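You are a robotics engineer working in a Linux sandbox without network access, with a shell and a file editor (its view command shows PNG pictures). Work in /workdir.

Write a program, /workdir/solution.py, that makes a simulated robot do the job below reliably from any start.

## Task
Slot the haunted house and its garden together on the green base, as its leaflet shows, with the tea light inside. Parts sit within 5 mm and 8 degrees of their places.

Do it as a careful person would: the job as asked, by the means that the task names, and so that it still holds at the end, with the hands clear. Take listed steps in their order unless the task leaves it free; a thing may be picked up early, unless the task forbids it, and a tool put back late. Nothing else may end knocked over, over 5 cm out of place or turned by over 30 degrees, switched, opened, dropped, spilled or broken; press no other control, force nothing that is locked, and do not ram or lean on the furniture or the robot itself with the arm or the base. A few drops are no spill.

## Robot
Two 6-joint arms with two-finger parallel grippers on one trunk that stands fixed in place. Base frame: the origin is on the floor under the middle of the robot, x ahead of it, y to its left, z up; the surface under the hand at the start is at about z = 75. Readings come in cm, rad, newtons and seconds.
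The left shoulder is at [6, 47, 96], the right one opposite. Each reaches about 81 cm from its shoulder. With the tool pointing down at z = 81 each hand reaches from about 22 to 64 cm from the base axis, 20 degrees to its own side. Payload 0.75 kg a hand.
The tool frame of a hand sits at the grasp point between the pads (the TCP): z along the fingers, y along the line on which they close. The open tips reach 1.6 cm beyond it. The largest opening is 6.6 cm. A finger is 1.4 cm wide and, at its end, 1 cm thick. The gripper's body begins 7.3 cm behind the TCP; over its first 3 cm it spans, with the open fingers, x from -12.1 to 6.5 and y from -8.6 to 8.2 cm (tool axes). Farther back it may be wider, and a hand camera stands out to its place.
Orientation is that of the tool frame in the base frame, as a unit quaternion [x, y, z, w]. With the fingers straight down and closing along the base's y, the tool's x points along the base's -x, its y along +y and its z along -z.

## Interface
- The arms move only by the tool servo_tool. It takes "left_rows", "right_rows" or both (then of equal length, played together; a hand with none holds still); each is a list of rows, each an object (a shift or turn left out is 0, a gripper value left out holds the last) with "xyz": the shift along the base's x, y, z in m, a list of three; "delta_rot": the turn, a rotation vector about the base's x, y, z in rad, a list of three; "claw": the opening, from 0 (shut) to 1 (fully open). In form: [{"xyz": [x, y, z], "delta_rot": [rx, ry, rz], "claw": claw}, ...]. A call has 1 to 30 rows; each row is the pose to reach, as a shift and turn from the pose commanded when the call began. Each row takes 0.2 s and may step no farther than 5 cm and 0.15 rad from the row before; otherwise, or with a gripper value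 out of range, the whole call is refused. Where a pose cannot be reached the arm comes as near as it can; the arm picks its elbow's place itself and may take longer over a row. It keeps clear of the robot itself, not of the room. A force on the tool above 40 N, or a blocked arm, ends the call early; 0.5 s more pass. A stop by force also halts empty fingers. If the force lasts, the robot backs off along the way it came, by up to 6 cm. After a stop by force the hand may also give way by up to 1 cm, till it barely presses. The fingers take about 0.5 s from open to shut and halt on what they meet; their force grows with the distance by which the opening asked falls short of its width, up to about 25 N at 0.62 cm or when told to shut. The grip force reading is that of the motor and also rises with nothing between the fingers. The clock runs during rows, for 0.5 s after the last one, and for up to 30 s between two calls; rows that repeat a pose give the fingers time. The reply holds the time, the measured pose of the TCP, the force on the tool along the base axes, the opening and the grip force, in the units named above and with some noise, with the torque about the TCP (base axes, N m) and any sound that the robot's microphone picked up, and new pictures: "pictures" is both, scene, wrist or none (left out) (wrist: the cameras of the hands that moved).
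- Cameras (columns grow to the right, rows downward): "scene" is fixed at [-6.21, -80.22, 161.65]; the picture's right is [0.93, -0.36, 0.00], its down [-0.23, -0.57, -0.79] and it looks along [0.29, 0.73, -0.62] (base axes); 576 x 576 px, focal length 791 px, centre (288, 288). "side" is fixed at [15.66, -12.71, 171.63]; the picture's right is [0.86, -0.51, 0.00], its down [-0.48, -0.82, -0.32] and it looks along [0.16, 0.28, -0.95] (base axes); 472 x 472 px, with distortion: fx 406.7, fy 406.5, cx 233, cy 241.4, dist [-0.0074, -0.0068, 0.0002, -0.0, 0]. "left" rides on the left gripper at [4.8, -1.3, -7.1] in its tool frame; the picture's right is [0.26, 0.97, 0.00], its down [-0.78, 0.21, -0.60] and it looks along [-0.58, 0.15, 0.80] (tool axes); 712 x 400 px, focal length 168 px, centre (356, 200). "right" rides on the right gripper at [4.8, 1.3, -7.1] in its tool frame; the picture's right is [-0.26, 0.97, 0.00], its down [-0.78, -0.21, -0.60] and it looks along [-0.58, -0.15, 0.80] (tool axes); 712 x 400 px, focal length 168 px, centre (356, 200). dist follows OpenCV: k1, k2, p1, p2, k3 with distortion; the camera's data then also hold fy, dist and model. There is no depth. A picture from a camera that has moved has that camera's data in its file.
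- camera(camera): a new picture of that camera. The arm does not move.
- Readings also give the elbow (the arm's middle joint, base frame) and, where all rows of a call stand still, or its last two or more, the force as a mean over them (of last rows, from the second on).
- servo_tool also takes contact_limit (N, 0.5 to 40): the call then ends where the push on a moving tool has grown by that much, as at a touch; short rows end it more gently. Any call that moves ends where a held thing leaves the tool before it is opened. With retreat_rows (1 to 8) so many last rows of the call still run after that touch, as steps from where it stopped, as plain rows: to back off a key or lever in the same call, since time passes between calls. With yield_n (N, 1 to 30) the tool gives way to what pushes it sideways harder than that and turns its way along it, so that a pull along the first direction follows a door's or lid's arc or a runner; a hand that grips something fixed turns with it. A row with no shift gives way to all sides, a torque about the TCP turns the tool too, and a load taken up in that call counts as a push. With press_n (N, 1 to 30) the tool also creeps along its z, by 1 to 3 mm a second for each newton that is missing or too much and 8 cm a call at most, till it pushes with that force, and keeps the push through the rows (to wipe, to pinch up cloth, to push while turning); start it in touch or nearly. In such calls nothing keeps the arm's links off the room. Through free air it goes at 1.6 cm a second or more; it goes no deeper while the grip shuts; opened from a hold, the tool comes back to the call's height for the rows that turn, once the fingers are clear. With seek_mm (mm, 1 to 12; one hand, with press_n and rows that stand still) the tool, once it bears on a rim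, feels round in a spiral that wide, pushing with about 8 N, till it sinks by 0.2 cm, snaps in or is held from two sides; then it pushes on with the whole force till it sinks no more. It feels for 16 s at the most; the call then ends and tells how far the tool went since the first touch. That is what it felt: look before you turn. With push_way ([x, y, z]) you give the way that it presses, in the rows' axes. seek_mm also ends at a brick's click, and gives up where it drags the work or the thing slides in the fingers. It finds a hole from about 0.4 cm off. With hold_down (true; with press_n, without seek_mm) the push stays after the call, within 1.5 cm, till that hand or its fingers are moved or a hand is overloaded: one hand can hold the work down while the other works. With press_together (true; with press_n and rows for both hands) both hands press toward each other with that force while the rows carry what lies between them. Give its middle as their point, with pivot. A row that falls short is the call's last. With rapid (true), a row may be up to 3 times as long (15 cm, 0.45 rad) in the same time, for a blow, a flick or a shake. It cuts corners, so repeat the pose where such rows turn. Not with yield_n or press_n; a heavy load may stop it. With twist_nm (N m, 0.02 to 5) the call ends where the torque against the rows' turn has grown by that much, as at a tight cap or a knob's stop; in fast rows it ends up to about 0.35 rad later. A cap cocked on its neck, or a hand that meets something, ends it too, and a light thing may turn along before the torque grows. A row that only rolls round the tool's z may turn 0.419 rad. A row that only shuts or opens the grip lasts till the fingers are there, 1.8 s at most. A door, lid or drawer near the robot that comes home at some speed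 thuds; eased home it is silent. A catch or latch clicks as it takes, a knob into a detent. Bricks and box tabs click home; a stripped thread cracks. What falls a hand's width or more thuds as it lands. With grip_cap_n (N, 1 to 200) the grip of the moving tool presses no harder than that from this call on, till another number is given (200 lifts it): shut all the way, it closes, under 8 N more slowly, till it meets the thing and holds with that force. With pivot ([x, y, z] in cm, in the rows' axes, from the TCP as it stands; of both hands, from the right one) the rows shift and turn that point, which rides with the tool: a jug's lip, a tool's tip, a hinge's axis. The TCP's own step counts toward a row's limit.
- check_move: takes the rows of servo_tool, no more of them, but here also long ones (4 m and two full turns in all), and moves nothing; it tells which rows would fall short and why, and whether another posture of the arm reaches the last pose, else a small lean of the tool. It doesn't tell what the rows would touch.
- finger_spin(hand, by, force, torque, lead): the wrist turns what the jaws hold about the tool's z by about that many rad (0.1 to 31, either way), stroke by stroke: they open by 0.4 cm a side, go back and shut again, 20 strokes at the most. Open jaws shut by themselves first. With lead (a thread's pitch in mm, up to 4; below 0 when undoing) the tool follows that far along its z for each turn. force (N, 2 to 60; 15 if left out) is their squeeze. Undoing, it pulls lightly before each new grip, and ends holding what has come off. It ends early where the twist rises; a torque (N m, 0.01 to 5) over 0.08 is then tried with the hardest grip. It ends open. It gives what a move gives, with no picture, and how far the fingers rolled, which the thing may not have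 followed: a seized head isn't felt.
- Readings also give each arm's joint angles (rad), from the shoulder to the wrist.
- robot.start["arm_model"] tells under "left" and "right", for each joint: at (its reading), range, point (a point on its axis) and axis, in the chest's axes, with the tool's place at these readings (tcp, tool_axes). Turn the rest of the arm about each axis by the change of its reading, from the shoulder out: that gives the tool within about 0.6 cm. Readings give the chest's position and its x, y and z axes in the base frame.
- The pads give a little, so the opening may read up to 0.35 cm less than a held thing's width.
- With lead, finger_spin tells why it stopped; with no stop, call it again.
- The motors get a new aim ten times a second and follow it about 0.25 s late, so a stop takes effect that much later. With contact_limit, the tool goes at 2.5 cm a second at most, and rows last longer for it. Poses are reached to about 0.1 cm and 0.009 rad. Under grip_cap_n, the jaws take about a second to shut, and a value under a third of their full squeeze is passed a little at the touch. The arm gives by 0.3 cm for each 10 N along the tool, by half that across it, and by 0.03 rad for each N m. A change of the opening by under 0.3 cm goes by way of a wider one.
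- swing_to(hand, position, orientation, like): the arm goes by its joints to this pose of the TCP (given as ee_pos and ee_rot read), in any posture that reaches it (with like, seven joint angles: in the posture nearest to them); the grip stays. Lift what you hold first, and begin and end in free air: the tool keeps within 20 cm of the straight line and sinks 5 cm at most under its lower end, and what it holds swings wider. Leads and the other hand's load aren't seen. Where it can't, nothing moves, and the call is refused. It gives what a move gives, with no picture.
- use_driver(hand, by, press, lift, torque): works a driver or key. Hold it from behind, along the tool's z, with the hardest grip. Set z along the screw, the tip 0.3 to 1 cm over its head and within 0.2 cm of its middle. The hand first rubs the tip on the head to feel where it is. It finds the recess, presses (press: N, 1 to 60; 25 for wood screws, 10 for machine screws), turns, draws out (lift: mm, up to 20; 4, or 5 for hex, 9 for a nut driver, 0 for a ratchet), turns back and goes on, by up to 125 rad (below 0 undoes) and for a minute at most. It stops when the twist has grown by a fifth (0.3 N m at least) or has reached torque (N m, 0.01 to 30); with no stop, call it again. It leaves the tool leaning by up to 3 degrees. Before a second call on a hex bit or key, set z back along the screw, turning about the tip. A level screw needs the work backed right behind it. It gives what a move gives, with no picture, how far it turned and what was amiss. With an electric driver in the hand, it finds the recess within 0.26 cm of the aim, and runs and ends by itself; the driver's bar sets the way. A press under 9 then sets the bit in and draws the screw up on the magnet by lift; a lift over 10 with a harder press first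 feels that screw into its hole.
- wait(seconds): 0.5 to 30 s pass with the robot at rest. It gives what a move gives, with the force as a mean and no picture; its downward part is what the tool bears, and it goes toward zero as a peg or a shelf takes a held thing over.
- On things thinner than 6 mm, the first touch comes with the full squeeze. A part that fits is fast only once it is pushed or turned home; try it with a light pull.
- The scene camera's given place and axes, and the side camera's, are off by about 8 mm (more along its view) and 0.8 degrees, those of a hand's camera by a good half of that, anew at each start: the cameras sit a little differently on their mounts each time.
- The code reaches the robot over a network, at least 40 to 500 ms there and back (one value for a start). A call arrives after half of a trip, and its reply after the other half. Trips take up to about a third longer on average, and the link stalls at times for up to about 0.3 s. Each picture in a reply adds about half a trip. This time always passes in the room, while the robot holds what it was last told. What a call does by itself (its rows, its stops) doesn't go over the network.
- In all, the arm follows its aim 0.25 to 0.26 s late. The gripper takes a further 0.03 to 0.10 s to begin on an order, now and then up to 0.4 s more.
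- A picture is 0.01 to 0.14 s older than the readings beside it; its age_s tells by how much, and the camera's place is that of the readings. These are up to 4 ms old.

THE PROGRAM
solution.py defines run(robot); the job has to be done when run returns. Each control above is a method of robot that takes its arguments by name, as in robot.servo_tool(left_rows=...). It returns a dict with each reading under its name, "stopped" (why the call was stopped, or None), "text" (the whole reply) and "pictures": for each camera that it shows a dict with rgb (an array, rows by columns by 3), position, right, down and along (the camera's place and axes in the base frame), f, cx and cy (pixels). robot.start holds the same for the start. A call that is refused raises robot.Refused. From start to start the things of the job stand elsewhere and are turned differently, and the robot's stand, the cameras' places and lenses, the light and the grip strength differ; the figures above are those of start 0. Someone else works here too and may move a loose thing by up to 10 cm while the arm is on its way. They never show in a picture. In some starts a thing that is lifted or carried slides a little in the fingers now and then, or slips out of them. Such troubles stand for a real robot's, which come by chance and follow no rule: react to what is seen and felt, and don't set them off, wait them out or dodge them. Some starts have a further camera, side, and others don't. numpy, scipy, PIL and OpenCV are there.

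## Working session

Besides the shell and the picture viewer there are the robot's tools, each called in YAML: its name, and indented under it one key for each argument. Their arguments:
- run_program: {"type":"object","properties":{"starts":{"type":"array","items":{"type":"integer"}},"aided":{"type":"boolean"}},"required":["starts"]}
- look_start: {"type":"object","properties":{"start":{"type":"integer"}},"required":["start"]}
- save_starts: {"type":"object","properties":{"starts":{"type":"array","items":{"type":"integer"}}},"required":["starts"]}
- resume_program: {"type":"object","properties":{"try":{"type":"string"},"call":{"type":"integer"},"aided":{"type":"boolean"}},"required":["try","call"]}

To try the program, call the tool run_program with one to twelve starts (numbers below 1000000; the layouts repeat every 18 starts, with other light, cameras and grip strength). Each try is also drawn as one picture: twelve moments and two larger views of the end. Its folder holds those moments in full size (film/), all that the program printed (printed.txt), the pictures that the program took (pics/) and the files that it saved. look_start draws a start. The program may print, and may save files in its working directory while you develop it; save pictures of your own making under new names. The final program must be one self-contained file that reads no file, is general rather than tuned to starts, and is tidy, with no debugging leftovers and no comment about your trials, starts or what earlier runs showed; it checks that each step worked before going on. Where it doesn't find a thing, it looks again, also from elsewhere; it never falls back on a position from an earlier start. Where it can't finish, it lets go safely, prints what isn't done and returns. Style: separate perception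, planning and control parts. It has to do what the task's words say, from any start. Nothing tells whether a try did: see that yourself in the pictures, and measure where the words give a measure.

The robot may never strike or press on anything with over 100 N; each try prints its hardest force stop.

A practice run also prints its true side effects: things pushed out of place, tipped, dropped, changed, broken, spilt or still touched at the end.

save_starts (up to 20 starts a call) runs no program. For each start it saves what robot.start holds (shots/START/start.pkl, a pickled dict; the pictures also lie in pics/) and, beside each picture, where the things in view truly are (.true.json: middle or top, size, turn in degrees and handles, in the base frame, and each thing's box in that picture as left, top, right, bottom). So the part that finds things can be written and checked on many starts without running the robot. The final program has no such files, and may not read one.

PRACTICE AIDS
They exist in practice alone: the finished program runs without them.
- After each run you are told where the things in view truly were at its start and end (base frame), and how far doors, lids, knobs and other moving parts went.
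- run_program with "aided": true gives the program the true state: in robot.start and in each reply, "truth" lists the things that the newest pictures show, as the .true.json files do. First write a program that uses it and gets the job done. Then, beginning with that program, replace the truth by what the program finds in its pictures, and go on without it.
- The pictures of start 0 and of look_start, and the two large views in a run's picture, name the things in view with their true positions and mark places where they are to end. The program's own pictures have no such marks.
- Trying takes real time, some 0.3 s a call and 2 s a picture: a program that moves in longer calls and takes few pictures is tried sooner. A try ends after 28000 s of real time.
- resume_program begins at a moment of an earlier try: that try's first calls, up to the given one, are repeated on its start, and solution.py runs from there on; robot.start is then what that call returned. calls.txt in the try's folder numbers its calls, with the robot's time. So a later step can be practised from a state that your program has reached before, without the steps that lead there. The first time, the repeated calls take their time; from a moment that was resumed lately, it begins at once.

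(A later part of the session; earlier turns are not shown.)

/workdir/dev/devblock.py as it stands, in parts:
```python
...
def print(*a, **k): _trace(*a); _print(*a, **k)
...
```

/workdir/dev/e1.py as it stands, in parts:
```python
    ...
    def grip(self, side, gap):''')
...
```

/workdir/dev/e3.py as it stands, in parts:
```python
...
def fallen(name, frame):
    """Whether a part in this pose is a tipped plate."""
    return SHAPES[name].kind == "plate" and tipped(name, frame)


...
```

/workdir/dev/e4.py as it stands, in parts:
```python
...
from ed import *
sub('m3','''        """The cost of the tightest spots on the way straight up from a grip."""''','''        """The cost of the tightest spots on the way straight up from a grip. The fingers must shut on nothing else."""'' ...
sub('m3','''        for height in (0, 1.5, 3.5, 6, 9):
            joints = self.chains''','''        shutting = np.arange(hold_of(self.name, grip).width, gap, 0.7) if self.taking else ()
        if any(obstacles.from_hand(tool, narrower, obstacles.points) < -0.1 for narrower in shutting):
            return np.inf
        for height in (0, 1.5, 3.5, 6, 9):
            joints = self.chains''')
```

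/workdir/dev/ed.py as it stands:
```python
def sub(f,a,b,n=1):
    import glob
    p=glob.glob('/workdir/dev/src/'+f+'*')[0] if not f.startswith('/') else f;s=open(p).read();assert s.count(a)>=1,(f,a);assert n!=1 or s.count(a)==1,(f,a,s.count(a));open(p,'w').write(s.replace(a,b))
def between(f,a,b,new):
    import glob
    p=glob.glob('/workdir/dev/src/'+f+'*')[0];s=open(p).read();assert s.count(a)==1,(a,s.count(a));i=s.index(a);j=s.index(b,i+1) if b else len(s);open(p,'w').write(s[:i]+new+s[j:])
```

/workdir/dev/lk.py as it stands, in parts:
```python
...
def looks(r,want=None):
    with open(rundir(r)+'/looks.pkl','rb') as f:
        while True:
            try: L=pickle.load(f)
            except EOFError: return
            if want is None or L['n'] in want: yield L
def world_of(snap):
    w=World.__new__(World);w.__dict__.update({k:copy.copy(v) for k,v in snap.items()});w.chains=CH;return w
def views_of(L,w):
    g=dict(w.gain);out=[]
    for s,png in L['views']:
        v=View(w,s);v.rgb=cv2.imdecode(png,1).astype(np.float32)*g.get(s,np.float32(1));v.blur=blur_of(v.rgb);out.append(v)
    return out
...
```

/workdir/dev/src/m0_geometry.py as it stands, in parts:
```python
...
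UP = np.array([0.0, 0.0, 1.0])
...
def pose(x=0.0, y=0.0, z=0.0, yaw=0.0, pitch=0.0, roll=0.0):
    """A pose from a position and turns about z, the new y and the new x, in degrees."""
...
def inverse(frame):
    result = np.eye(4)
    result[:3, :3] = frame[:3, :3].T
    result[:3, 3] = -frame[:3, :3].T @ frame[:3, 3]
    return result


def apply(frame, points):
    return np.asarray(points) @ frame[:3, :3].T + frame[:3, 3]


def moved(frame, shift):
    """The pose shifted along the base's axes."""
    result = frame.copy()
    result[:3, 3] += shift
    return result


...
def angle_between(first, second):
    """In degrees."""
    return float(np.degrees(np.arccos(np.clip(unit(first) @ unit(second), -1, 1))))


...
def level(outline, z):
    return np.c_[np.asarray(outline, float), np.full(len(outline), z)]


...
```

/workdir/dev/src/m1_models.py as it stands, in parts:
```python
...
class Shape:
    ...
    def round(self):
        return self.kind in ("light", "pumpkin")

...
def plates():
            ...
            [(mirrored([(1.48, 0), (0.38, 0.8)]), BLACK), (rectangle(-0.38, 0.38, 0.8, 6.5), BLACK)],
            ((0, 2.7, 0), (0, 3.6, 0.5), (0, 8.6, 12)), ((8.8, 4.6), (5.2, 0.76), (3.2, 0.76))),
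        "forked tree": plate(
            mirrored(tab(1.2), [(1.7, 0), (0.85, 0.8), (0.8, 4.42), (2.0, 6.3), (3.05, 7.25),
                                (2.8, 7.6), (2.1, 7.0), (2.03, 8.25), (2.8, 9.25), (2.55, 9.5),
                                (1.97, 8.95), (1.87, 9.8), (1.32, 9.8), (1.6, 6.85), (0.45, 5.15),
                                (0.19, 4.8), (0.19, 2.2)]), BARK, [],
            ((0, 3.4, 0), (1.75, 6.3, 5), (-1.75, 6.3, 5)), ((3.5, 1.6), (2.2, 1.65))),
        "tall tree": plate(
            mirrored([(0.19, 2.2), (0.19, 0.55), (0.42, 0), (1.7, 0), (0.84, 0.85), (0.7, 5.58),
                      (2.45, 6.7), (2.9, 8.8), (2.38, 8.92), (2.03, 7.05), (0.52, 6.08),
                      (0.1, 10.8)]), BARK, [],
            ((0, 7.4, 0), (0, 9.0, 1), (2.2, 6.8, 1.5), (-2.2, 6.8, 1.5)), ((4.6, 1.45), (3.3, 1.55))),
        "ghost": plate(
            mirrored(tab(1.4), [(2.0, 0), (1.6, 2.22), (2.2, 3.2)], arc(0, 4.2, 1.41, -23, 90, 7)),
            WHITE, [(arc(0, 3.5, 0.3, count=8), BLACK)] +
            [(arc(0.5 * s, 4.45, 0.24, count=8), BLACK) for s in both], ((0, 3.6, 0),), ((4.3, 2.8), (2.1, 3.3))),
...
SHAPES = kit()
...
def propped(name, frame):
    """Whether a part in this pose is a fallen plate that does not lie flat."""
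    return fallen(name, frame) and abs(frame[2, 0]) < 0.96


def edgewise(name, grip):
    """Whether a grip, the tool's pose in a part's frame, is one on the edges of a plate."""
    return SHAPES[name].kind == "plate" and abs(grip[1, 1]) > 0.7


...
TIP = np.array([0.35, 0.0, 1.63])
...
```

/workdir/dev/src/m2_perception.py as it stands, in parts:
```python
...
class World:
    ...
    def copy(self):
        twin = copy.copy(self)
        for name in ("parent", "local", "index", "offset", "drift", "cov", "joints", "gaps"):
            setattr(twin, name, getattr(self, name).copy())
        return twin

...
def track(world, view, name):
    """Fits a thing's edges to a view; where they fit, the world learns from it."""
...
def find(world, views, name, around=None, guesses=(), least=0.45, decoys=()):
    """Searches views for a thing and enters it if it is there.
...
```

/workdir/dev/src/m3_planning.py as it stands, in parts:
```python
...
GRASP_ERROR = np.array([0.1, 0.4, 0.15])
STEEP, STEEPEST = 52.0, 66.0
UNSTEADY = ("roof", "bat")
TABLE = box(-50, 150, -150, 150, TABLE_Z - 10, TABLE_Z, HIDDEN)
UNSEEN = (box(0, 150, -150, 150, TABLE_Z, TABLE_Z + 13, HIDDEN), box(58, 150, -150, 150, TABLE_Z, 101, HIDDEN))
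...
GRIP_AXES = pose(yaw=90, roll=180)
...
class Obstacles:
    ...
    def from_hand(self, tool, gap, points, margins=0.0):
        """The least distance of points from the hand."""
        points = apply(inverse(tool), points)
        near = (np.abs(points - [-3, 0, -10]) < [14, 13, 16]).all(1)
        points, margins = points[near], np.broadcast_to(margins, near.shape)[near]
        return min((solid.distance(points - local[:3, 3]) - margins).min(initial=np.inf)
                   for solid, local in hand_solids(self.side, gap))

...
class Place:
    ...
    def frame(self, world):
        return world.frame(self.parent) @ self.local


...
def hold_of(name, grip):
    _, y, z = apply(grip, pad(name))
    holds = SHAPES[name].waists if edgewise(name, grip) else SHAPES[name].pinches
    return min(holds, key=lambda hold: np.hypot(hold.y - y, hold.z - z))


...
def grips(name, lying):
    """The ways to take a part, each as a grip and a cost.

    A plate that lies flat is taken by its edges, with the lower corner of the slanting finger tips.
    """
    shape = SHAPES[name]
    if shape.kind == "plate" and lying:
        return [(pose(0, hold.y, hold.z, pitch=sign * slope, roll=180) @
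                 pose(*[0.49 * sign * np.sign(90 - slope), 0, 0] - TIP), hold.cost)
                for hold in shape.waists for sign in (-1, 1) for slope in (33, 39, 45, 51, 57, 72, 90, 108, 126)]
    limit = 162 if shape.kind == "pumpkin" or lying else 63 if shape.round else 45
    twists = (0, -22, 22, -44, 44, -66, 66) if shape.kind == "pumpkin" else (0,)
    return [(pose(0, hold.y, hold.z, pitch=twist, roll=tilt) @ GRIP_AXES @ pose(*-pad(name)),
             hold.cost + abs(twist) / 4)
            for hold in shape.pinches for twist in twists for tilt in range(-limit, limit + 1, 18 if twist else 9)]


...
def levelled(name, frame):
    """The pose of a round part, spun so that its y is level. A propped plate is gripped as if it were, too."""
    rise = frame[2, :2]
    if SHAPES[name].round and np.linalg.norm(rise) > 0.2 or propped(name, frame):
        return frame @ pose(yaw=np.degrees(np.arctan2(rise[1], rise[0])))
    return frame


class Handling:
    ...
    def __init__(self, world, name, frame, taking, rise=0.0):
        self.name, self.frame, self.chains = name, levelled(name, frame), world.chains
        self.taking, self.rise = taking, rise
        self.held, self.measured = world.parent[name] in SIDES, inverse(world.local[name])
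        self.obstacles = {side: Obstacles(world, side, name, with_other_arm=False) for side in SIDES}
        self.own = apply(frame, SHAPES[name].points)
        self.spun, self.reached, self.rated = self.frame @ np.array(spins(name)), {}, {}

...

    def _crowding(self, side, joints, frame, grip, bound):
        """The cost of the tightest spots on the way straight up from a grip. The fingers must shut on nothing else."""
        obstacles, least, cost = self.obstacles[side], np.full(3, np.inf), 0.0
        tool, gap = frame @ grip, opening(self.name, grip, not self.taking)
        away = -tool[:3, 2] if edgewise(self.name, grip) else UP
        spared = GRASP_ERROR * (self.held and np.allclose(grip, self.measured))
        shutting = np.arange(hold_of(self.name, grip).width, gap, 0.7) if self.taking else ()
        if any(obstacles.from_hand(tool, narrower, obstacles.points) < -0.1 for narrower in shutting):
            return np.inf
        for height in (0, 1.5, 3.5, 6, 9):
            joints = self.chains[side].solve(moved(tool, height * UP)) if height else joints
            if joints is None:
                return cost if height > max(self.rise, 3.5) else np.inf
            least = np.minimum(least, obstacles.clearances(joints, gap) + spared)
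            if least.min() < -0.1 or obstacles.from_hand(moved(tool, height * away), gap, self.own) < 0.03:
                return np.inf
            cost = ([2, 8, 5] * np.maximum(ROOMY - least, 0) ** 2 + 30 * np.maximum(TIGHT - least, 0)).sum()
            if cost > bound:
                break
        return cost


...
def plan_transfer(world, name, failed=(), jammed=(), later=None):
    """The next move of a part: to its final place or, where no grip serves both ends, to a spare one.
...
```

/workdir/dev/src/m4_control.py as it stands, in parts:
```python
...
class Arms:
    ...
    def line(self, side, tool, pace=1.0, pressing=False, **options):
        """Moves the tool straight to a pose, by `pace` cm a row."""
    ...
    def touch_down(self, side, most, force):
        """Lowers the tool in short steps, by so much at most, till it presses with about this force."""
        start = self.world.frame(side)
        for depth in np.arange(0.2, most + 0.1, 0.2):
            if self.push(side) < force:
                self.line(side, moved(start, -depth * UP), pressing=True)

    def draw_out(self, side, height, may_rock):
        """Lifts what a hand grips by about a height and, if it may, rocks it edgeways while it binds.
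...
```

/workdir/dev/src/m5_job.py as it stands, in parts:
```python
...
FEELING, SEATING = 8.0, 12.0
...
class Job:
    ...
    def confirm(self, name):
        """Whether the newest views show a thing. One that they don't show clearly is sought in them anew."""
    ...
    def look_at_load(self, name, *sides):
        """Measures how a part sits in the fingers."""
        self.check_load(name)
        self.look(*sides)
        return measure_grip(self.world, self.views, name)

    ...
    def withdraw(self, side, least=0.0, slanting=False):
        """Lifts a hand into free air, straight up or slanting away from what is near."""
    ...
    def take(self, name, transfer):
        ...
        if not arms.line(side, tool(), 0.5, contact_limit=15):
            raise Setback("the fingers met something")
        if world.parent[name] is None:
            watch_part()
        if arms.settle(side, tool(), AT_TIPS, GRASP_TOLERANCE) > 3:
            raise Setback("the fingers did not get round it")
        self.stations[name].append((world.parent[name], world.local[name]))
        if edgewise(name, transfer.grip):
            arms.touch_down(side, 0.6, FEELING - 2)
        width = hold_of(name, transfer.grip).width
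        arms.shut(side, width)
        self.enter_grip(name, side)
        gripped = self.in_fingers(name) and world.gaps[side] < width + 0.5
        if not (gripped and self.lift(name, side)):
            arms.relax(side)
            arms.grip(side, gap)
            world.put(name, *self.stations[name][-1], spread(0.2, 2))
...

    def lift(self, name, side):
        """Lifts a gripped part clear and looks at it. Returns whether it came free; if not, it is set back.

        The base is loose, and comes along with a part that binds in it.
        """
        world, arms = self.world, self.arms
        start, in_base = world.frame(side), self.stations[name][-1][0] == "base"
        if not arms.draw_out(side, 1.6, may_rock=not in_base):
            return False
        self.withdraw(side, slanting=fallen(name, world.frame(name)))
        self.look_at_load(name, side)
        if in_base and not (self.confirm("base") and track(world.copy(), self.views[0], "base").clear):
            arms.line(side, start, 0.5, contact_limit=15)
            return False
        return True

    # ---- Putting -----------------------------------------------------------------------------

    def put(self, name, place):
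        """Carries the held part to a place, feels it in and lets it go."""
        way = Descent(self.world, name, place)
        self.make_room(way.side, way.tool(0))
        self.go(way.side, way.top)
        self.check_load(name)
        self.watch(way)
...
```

```bash
cd /workdir; sed -n '/XX drop forked/,/===== door/p' runs/051_start75/trace.txt | grep -v "settle\|park" | cut -c1-200 | head -75; python3 dev/lk.py 051.75 $(sed -n '/XX drop forked/,/===== door/p' runs/051_start75/trace.txt | grep " look " | sed -n '4,12p' | grep -oE '^\[[0-9]+' | tr -d '[' | paste -sd,) 3 full 1
```

```text
[76 211s] XX drop forked tree 33.410360020386804 left [-5.7  -6.01  2.89]
[76 211s] take forked tree left lean 45 pinch [0.   1.75 6.3 ] at [44.12 -4.5  76.55] tilt 0 -> None False
[78 218s]    look l: base (0, 0.0) F (112, 0.77)  in base [ 10.74 -21.4    0.03] [-0.03 -0.1  -1.81] 
[80 223s]     line True asked [ 0.    0.12 -4.27] got [-0.15  0.12 -4.27] force [0.8, -1.1, 1.5] gap 1.9
[82 225s]   grip -> 0.38 gap 0.37 force 0.1
[84 227s]   grip -> 0.00 gap 0.26 force 32.8
[86 229s]     line True asked [0.  0.  1.6] got [ 0.11 -0.06  1.44] force [-0.6, 0.1, -3.2] gap 0.29
[88 232s]    look l: base (0, 0.0) F (72, 0.8)  in base [ 10.92 -21.62   4.32] [-0.44 -0.66 -0.88] tip [-0.    1.98  6.03] lean 44 True 
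[94 254s]     line True asked [-0.22  0.08 -5.49] got [-0.36  0.26 -5.32] force [0.1, -1.9, 4.2] gap 0.27
[95 255s]   grip -> 4.00 gap 3.95 force 0.1
[96 257s] ===== forked tree {'unsure': True}
[96 257s] search ('forked tree', array([26.96, 10.35, 76.5 ]))
[98 260s]    look l: base (370, 0.69) 
[100 265s]    look l: base (399, 0.74) 
[100 265s]    find forked tree 2 False  8.8s
[102 277s]    look l: base (445, 0.73) 
[104 282s]    look l: base (474, 0.75) 
[104 282s]    find forked tree 2 True None [26.16 15.09 78.06] [  30.19   99.39 -116.72] tilt 81 9.3s
[106 295s]    look l: base (316, 0.83) 
[108 299s]    look l: base (340, 0.83) 
[108 299s]    find forked tree 2 True None [26.14 14.98 78.21] [  29.75   98.64 -116.98] tilt 81 9.7s
[108 299s] take forked tree left lean 9 pinch [0.15 0.   1.73] at [26.14 14.98 78.21] tilt 81 -> base False
[110 321s]    look l: base (418, 0.84) F (196, 0.83)  in base [-6.58 -1.2   1.6 ] [  32.46   99.56 -117.62] 
[112 325s]     line True asked [ 0.11 -0.16 -3.91] got [ 0.09 -0.15 -3.96] force [0.2, -0.5, 1.9] gap 3.46
[113 326s]    look l: base (491, 0.86) F (285, 0.77)  in base [-6.59 -1.21  1.52] [  32.14   99.48 -118.01] 
[114 328s]     line True asked [ 0.   0.  -0.2] got [-0.02  0.02 -0.19] force [-0.4, -1.1, 2.2] gap 3.46
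[115 328s]     line True asked [ 0.02 -0.02 -0.21] got [ 0.04 -0.05 -0.22] force [0.6, -1.3, 2.5] gap 3.46
[116 329s]     line True asked [-0.02  0.03 -0.19] got [ 0.   -0.01 -0.13] force [0.0, -1.4, 1.8] gap 3.46
[117 331s]   grip -> 0.00 gap 0.18 force 32.6
[119 333s]     line True asked [0.  0.  1.6] got [ 0.04 -0.01  1.64] force [0.4, 0.0, -2.8] gap 0.19
[121 336s]    look l: base (403, 0.85) F (35, 0.05)  in base [-5.21 -1.61  6.18] [  -7.76 -113.    132.56] tip [-0.    0.46  1.51] lean 71 False 
[123 342s]    STOP stopped in row 8 (left hand): the force on the tool changed by as much as was asked; the commanded pose now li
[123 342s]     line False asked [ 0.    0.   -3.61] got [ 0.47  0.05 -1.94] force [1.5, -2.4, 3.1] gap 0.18
[124 344s]   grip -> 1.10 gap 1.1 force 0.0
forked tree: no way was found to put it down
[125 346s] search ('forked tree', array([36.02,  8.63, 79.26]))
[127 348s]    look l: base (276, 0.74) [('l', 'forked tree', (105, 0.26)), ('l', 'first fence', (118, 0.02))]
[129 353s]    look l: base (298, 0.79) [('l', 'forked tree', (84, 0.25)), ('l', 'first fence', (101, 0.0))]
[129 353s]    find forked tree 2 True None [36.46 12.96 76.78] [ 46.57  63.18 -75.42] tilt 72 8.2s
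[129 353s] take forked tree left lean 27 pinch [0.35 0.   3.15] at [36.46 12.96 76.78] tilt 72 -> base True
[131 367s]    look l: base (424, 0.82) F (200, 0.61)  in base [ 2.77 -4.31  0.48] [ 50.44  61.1  -78.57] [('l', 'first fence', (229, 0.03))]
[131 367s]    find forked tree 1 False  5.1s
[132 375s]     line True asked [ 0.11 -0.19 -2.94] got [ 0.03 -0.16 -2.97] force [1.4, -2.5, 0.4] gap 3.42
[133 376s]    look l: base (382, 0.82) F (296, 0.52)  in base [ 3.32 -4.41  0.5 ] [ 55.6   59.27 -80.5 ] [('l', 'leaflet', (39, 0.2)), ('l', 'first fence', (296, 0.01))]
[133 376s]    find forked tree 1 False  4.0s
[136 384s]     line True asked [ 0.   0.  -0.2] got [-0.05  0.07 -0.24] force [-4.2, 4.5, 1.2] gap 3.42
[137 384s]     line True asked [ 0.05 -0.07 -0.16] got [ 0.05 -0.08 -0.15] force [-1.6, 1.3, 2.0] gap 3.42
[138 385s]     line True asked [-0.01  0.01 -0.2 ] got [ 0.01 -0.02 -0.01] force [-0.1, 0.5, 1.2] gap 3.42
[139 391s]   grip -> 0.00 gap 2.74 force 32.4
[142 394s]   grip -> 3.40 gap 3.45 force 0.0
forked tree: the fingers did not shut on it
[143 396s] search ('forked tree', array([37.17,  8.8 , 78.29]))
[145 399s]    look l: base (271, 0.72) [('l', 'forked tree', (116, 0.13)), ('l', 'first fence', (132, 0.06))]
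[147 404s]    look l: base (293, 0.78) [('l', 'leaflet', (116, 0.34)), ('l', 'forked tree', (117, 0.17)), ('l', 'first fence', (113, 0.0))]
[147 404s]    find forked tree 2 False  8.9s
[149 417s]    look l: base (503, 0.79) [('l', 'forked tree', (75, 0.16)), ('l', 'first fence', (47, 0.09))]
[151 421s]    look l: base (427, 0.77) [('l', 'forked tree', (125, 0.05)), ('l', 'first fence', (43, 0.01))]
[151 421s]    find forked tree 2 False  8.4s
[153 434s]    look l: base (249, 0.71) [('l', 'forked tree', (67, 0.06)), ('l', 'first fence', (190, 0.03))]
[155 439s]    look l: base (300, 0.72) [('l', 'leaflet', (147, 0.33)), ('l', 'forked tree', (98, 0.16)), ('l', 'first fence', (147, 0.01))]
[155 439s]    find forked tree 2 False  7.8s
[157 451s]    look l: base (105, 0.85) [('l', 'forked tree', (142, 0.17))]
[159 458s]    look l: base (154, 0.65) [('l', 'forked tree', (95, 0.11)), ('l', 'first fence', (90, 0.06))]
[159 458s]    find forked tree 2 False  9.7s
[163 481s]    look r: base (190, 0.55) [('r', 'forked tree', (72, 0.09))]
[165 486s]    look r: base (196, 0.55) [('r', 'forked tree', (50, 0.15))]
[165 486s]    find forked tree 2 True None [27.77  4.77 77.08] [ 0.66 81.95 -4.31] tilt 82 8.2s
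[167 500s]    look l: base (432, 0.8) [('l', 'first fence', (94, 0.07))]
[169 505s]    look l: base (367, 0.8) [('l', 'first fence', (66, 0.02))]
[169 505s]    find forked tree 2 True None [28.03  5.24 76.78] [ 5.97 80.74 -3.32] tilt 81 9.4s
[169 505s] take forked tree left lean 30 pinch [0.31 0.   1.82] at [28.03  5.24 76.78] tilt 81 -> base True
[171 521s]    look l: base (387, 0.83) F (178, 0.64)  in base [ -6.27 -11.07   0.15] [ 9.98 77.71 -9.17] [('l', 'first fence', (168, 0.01))]
[173 525s]     line True asked [-0.09  0.12 -2.24] got [-0.3   0.18 -2.17] force [-0.4, -0.5, 2.7] gap 3.5
[174 526s]    look l: base (503, 0.84) F (236, 0.55)  in base [ -5.96 -10.77   0.23] [ 12.4   79.51 -12.87] [('l', 'first fence', (263, 0.0))]
[174 526s]    find forked tree 1 False  5.3s
```

View /workdir/dev/a.png

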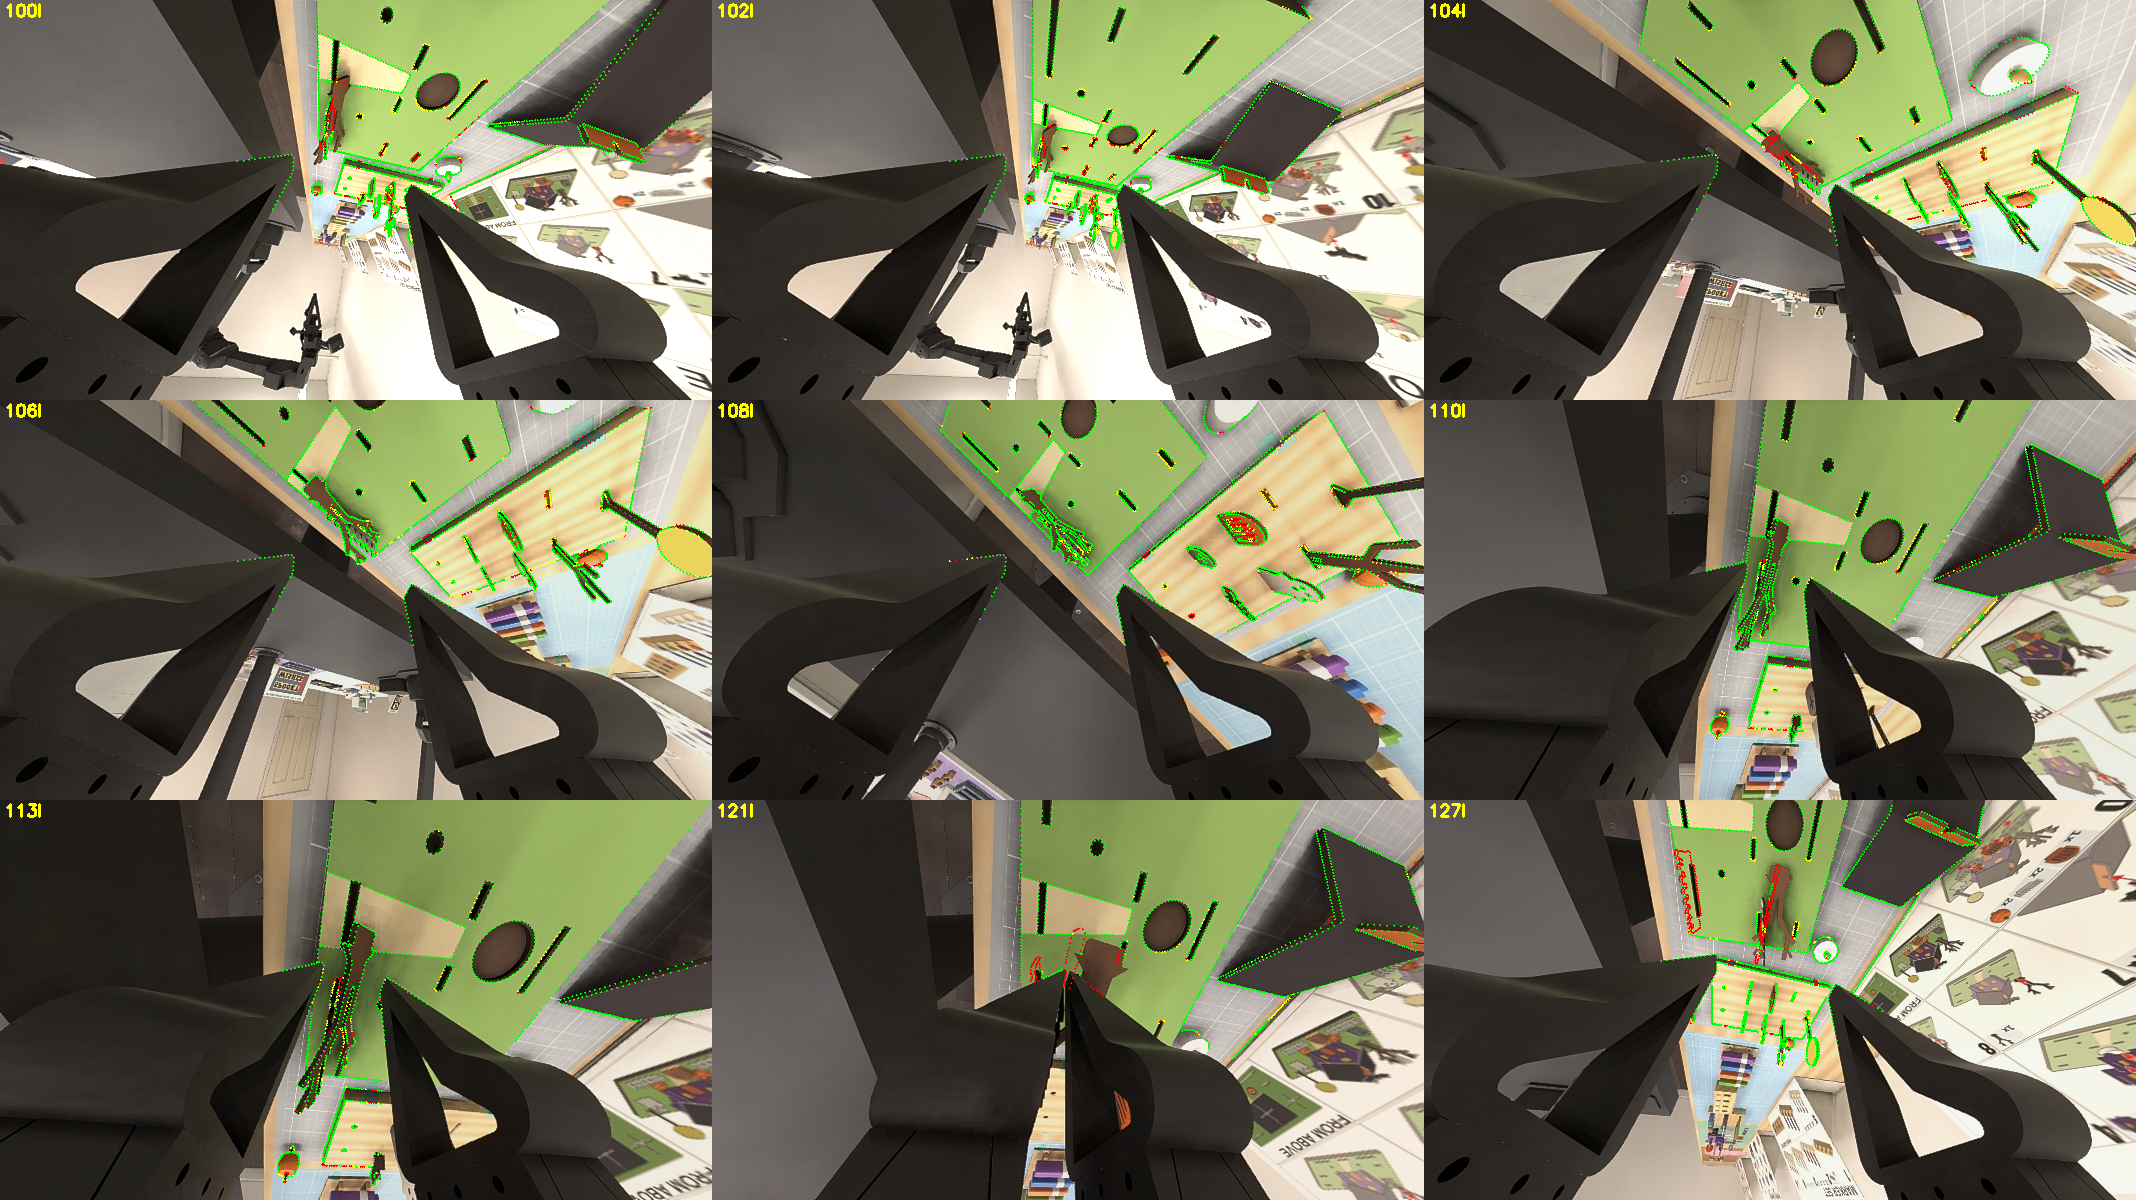

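```bash
cd /workdir; grep -h -A1 -E "line (True|False) asked \[0\.  0\.  1\.6\]" runs/0{25,26,39,43,48}_*/trace.txt | grep " look " | grep -oE "(True|False) ?(\[\(|$)" | cut -c1-4 | sort | uniq -c;  grep -A1 -E "line (True|False) asked \[0\.  0\.  1\.6\]" runs/0{25,26,39,43,48}_*/trace.txt | grep " look " | grep "lean [0-9]* False" | cut -c1-200
cat > dev/e5.py <<'E'
import sys;sys.path.insert(0,'dev')
from ed import *
sub('m3','''        shutting = np.arange(hold_of(self.name, grip).width, gap, 0.7) if self.taking else ()
        if any(obstacles.from_hand(tool, narrower, obstacles.points) < -0.1 for narrower in shutting):
            return np.inf
''','''        if self.fallen and self._catches(obstacles, tool, gap):
            return np.inf
''')
sub('m3','''        """The cost of the tightest spots on the way straight up from a grip. The fingers must shut on nothing else."""''','''        """The cost of the tightest spots on the way straight up from a grip."""''')
sub('m3','''    def _crowding(self,''','''    @staticmethod
    def _catches(obstacles, tool, gap):
        """Whether fingers that feel their way down and shut would catch some other thing."""
        lowest = moved(tool, -TOUCH_DEPTH * UP)
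        return any(obstacles.from_hand(lowest, width, obstacles.points) < 0.1 for width in np.arange(gap, 0, -0.5))

    def _crowding(self,''')
sub('m3','''        self.taking, self.rise = taking, rise
''','''        self.taking, self.rise, self.fallen = taking, rise, fallen(name, frame)
''')
sub('m3','''STEEP, STEEPEST = 52.0, 66.0
''','''STEEP, STEEPEST = 52.0, 66.0
TOUCH_DEPTH = 0.6
''')
sub('m5','arms.touch_down(side, 0.6, FEELING - 2)','arms.touch_down(side, TOUCH_DEPTH, FEELING - 2)')
between('m3','''    A plate that lies flat is taken by its edges''','''    limit = 162''','''    A plate that lies flat is taken by its edges, with the lower corner of the slanting finger tips.
    One that leans steeply is pinched, and the fingers may have to turn it a little.
    """
    shape = SHAPES[name]
    if shape.kind == "plate" and lying:
        edges = [(pose(0, hold.y, hold.z, pitch=sign * slope, roll=180) @
                  pose(*[0.49 * sign * np.sign(90 - slope), 0, 0] - TIP), hold.cost)
                 for hold in shape.waists for sign in (-1, 1) for slope in (33, 39, 45, 51, 57, 72, 90, 108, 126)]
        faces = [(pose(0, hold.y, hold.z, yaw=twist, roll=tilt) @ GRIP_AXES @ pose(*-TIP), hold.cost + abs(twist) / 4)
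                 for hold in shape.pinches for twist in (0, -20, 20) for tilt in range(-135, 136, 15)]
        return edges + faces
''')
sub('m3','''    """The pose of a round part, spun so that its y is level. A propped plate is gripped as if it were, too."""
    rise = frame[2, :2]
    if SHAPES[name].round and np.linalg.norm(rise) > 0.2 or propped(name, frame):''','''    """The pose of a round part, spun so that its y is level. A plate that is propped low is gripped as if so spun."""
    rise = frame[2, :2]
    if SHAPES[name].round and np.linalg.norm(rise) > 0.2 or propped(name, frame) and abs(rise[0]) > 0.66:''')
between('m5','''    def lift(self, name, side):''','''    # ---- Putting''','''    def lift(self, name, side):
        """Lifts a gripped part clear and looks at it. Returns whether it came free; if not, it is set back.

        The base is loose, and comes along with a part that binds in it. With a fallen part, the fingers
        may have caught something else.
        """
        world, arms = self.world, self.arms
        start, lying = world.frame(side), fallen(name, world.frame(name))
        in_base = self.stations[name][-1][0] == "base"
        if not arms.draw_out(side, 1.6, may_rock=not in_base):
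            return False
        self.withdraw(side, slanting=lying)
        alone = self.look_at_load(name, side) or not lying
        if in_base:
            alone = alone and self.confirm("base") and track(world.copy(), self.views[0], "base").clear
        if not alone:
            arms.line(side, start, 0.5, contact_limit=15)
        return alone

''')
E
python3 dev/e5.py
cat > dev/v8.py <<'E'
import sys;sys.path.insert(0,'dev')
from lk import *
def show(w,name):
    t=time.time();T=plan_transfer(w,name)
    if not T: return print(name,None)
    tool=T.source@T.grip
    print(name,round(T.cost,1),T.side,T.place.parent,T.place.final,T.place.local[:3,3],'edgewise',edgewise(name,T.grip),'lean',round(angle_between(tool[:3,2],-UP)),'tip',apply(inverse(w.frame(name))@tool,TIP),'y',tool[:3,1],'rise',w.frame(name)[2,:3],round(time.time()-t,1))
for r,n,name in (('050.75',88,'forked tree'),('050.75',125,'forked tree'),('051.75',110,'forked tree')):
    show(world_of(next(looks(r,(n,)))['after']),name)
name='tall tree';pair=(371,373)
Ls={L['n']:L for L in looks('048.121',pair)}
w=world_of(Ls[pair[-1]]['after']);vs=sum((views_of(Ls[n],world_of(Ls[n]['after'])) for n in pair),[])
find(w,vs,name,np.array([27,11,77.]),[]);show(w,name)
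E
python3 dev/v8.py; grep -n "take gravestone" runs/043_start106/trace.txt | cut -c1-160
```

```text
      1 Fals
   1098 True
runs/026_start83/trace.txt-[306 692s]    look r: base (0, 0.0) F (2, 0.0)  in base [  3.63 -28.67   2.95] [-0.28 -0.84  1.97] tip [ 0.   -1.67  1.26] lean 28 False 
forked tree None
forked tree None
forked tree 29.4 left base True [ 4.3 10.   0. ] edgewise False lean 24 tip [-0.   -1.75  6.3 ] y [0.98 0.01 0.22] rise [-0.54 -0.83  0.15] 0.5
tall tree 28.4 left wall rack False [ 6.11 -6.74  0.45] edgewise True lean 6 tip [0.  0.  4.6] y [ 0.36 -0.93  0.  ] rise [-0.81  0.58  0.11] 2.7
362:[518 1024s] take gravestone right lean 0 pinch [0. 0. 2.] at [45.85 -9.93 76.44] tilt 0 -> base False
384:[555 1102s] take gravestone left lean 9 pinch [0. 0. 2.] at [36.54  0.86 76.45] tilt 1 -> base True
400:[574 1158s] take gravestone left lean 45 pinch [-0.35  0.    1.65] at [38.92 18.79 76.59] tilt 90 -> base True
```

```bash
cd /workdir && ls dev dev/src runs | head -150 && wc -l dev/src/*.py && cat dev/v8.py
```

```text
dev:
a.png
an2.pkl
an2.py
an3.py
an4.pkl
an4.py
an5.py
b.png
b1.py
b2.py
b3.py
b4.py
ba0.pkl
ba0.py
bak
build.py
c.png
d1.py
d2.py
devblock.py
e1.py
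e2.py
e3.py
e4.py
e5.py
e6.py
e7.py
ed.py
eng.py
f1.py
f1.txt
fake.py
fb.py
fb2.py
fb3.py
fb_a.pkl
fb_b.pkl
fing.py
g1.py
g2.py
g3.py
geo.py
hooks.py
hull.py
i1.py
i2.pkl
i2.py
i3.py
i4.py
j1.py
j2.pkl
j2.py
j3.py
j4.py
k1.py
lawn0.py
leaf.py
lf.py
lib0.py
lk.py
m0.png
m1.png
model.pkl
mont.py
names.py
o1.txt
o2.txt
p1.py
p2.py
p3.py
p4.py
p60.py
p61.py
q1.py
q2.py
q3.py
q4.py
q5.py
q6.py
queue.txt
r1.py
r2.py
r3.py
r4.py
r5.py
r6.py
r7.py
r8.py
rect0.py
rect1.py
rect2.py
results.txt
results40.txt
s1.py
s2.py
s3.py
s4.py
s5.py
s6.pkl
s6.py
s7.py
show.py
src
t1.py
t10.py
t11.py
t12.py
t13.py
t14.py
t15.py
t2.py
t3.py
t4.py
t5.py
t6.py
t7.py
t8.py
t9.py
truth.py
u1.py
u2.py
u3.py
v1.py
v2.py
v3.py
v4.py
v5.py
v6.py
v7.py
v8.py
w6.pkl
x1.py
x2.py
x3.py
x30.py
x31.py
x32.py
x33.py
x34.py
x35.py
x36.py
x40.py
x41.py
x42.py
xlib.py

dev/src:
m0_geometry.py
m1_models.py
   186 dev/src/m0_geometry.py
   447 dev/src/m1_models.py
   743 dev/src/m2_perception.py
   605 dev/src/m3_planning.py
   204 dev/src/m4_control.py
   580 dev/src/m5_job.py
  2765 total
import sys;sys.path.insert(0,'dev')
from lk import *
def show(w,name):
    t=time.time();T=plan_transfer(w,name)
    if not T: return print(name,None)
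    tool=T.source@T.grip
    print(name,round(T.cost,1),T.side,T.place.parent,T.place.final,T.place.local[:3,3],'edgewise',edgewise(name,T.grip),'lean',round(angle_between(tool[:3,2],-UP)),'tip',apply(inverse(w.frame(name))@tool,TIP),'y',tool[:3,1],'rise',w.frame(name)[2,:3],round(time.time()-t,1))
for r,n,name in (('050.75',88,'forked tree'),('050.75',125,'forked tree'),('051.75',110,'forked tree')):
    show(world_of(next(looks(r,(n,)))['after']),name)
name='tall tree';pair=(371,373)
Ls={L['n']:L for L in looks('048.121',pair)}
w=world_of(Ls[pair[-1]]['after']);vs=sum((views_of(Ls[n],world_of(Ls[n]['after'])) for n in pair),[])
find(w,vs,name,np.array([27,11,77.]),[]);show(w,name)
```

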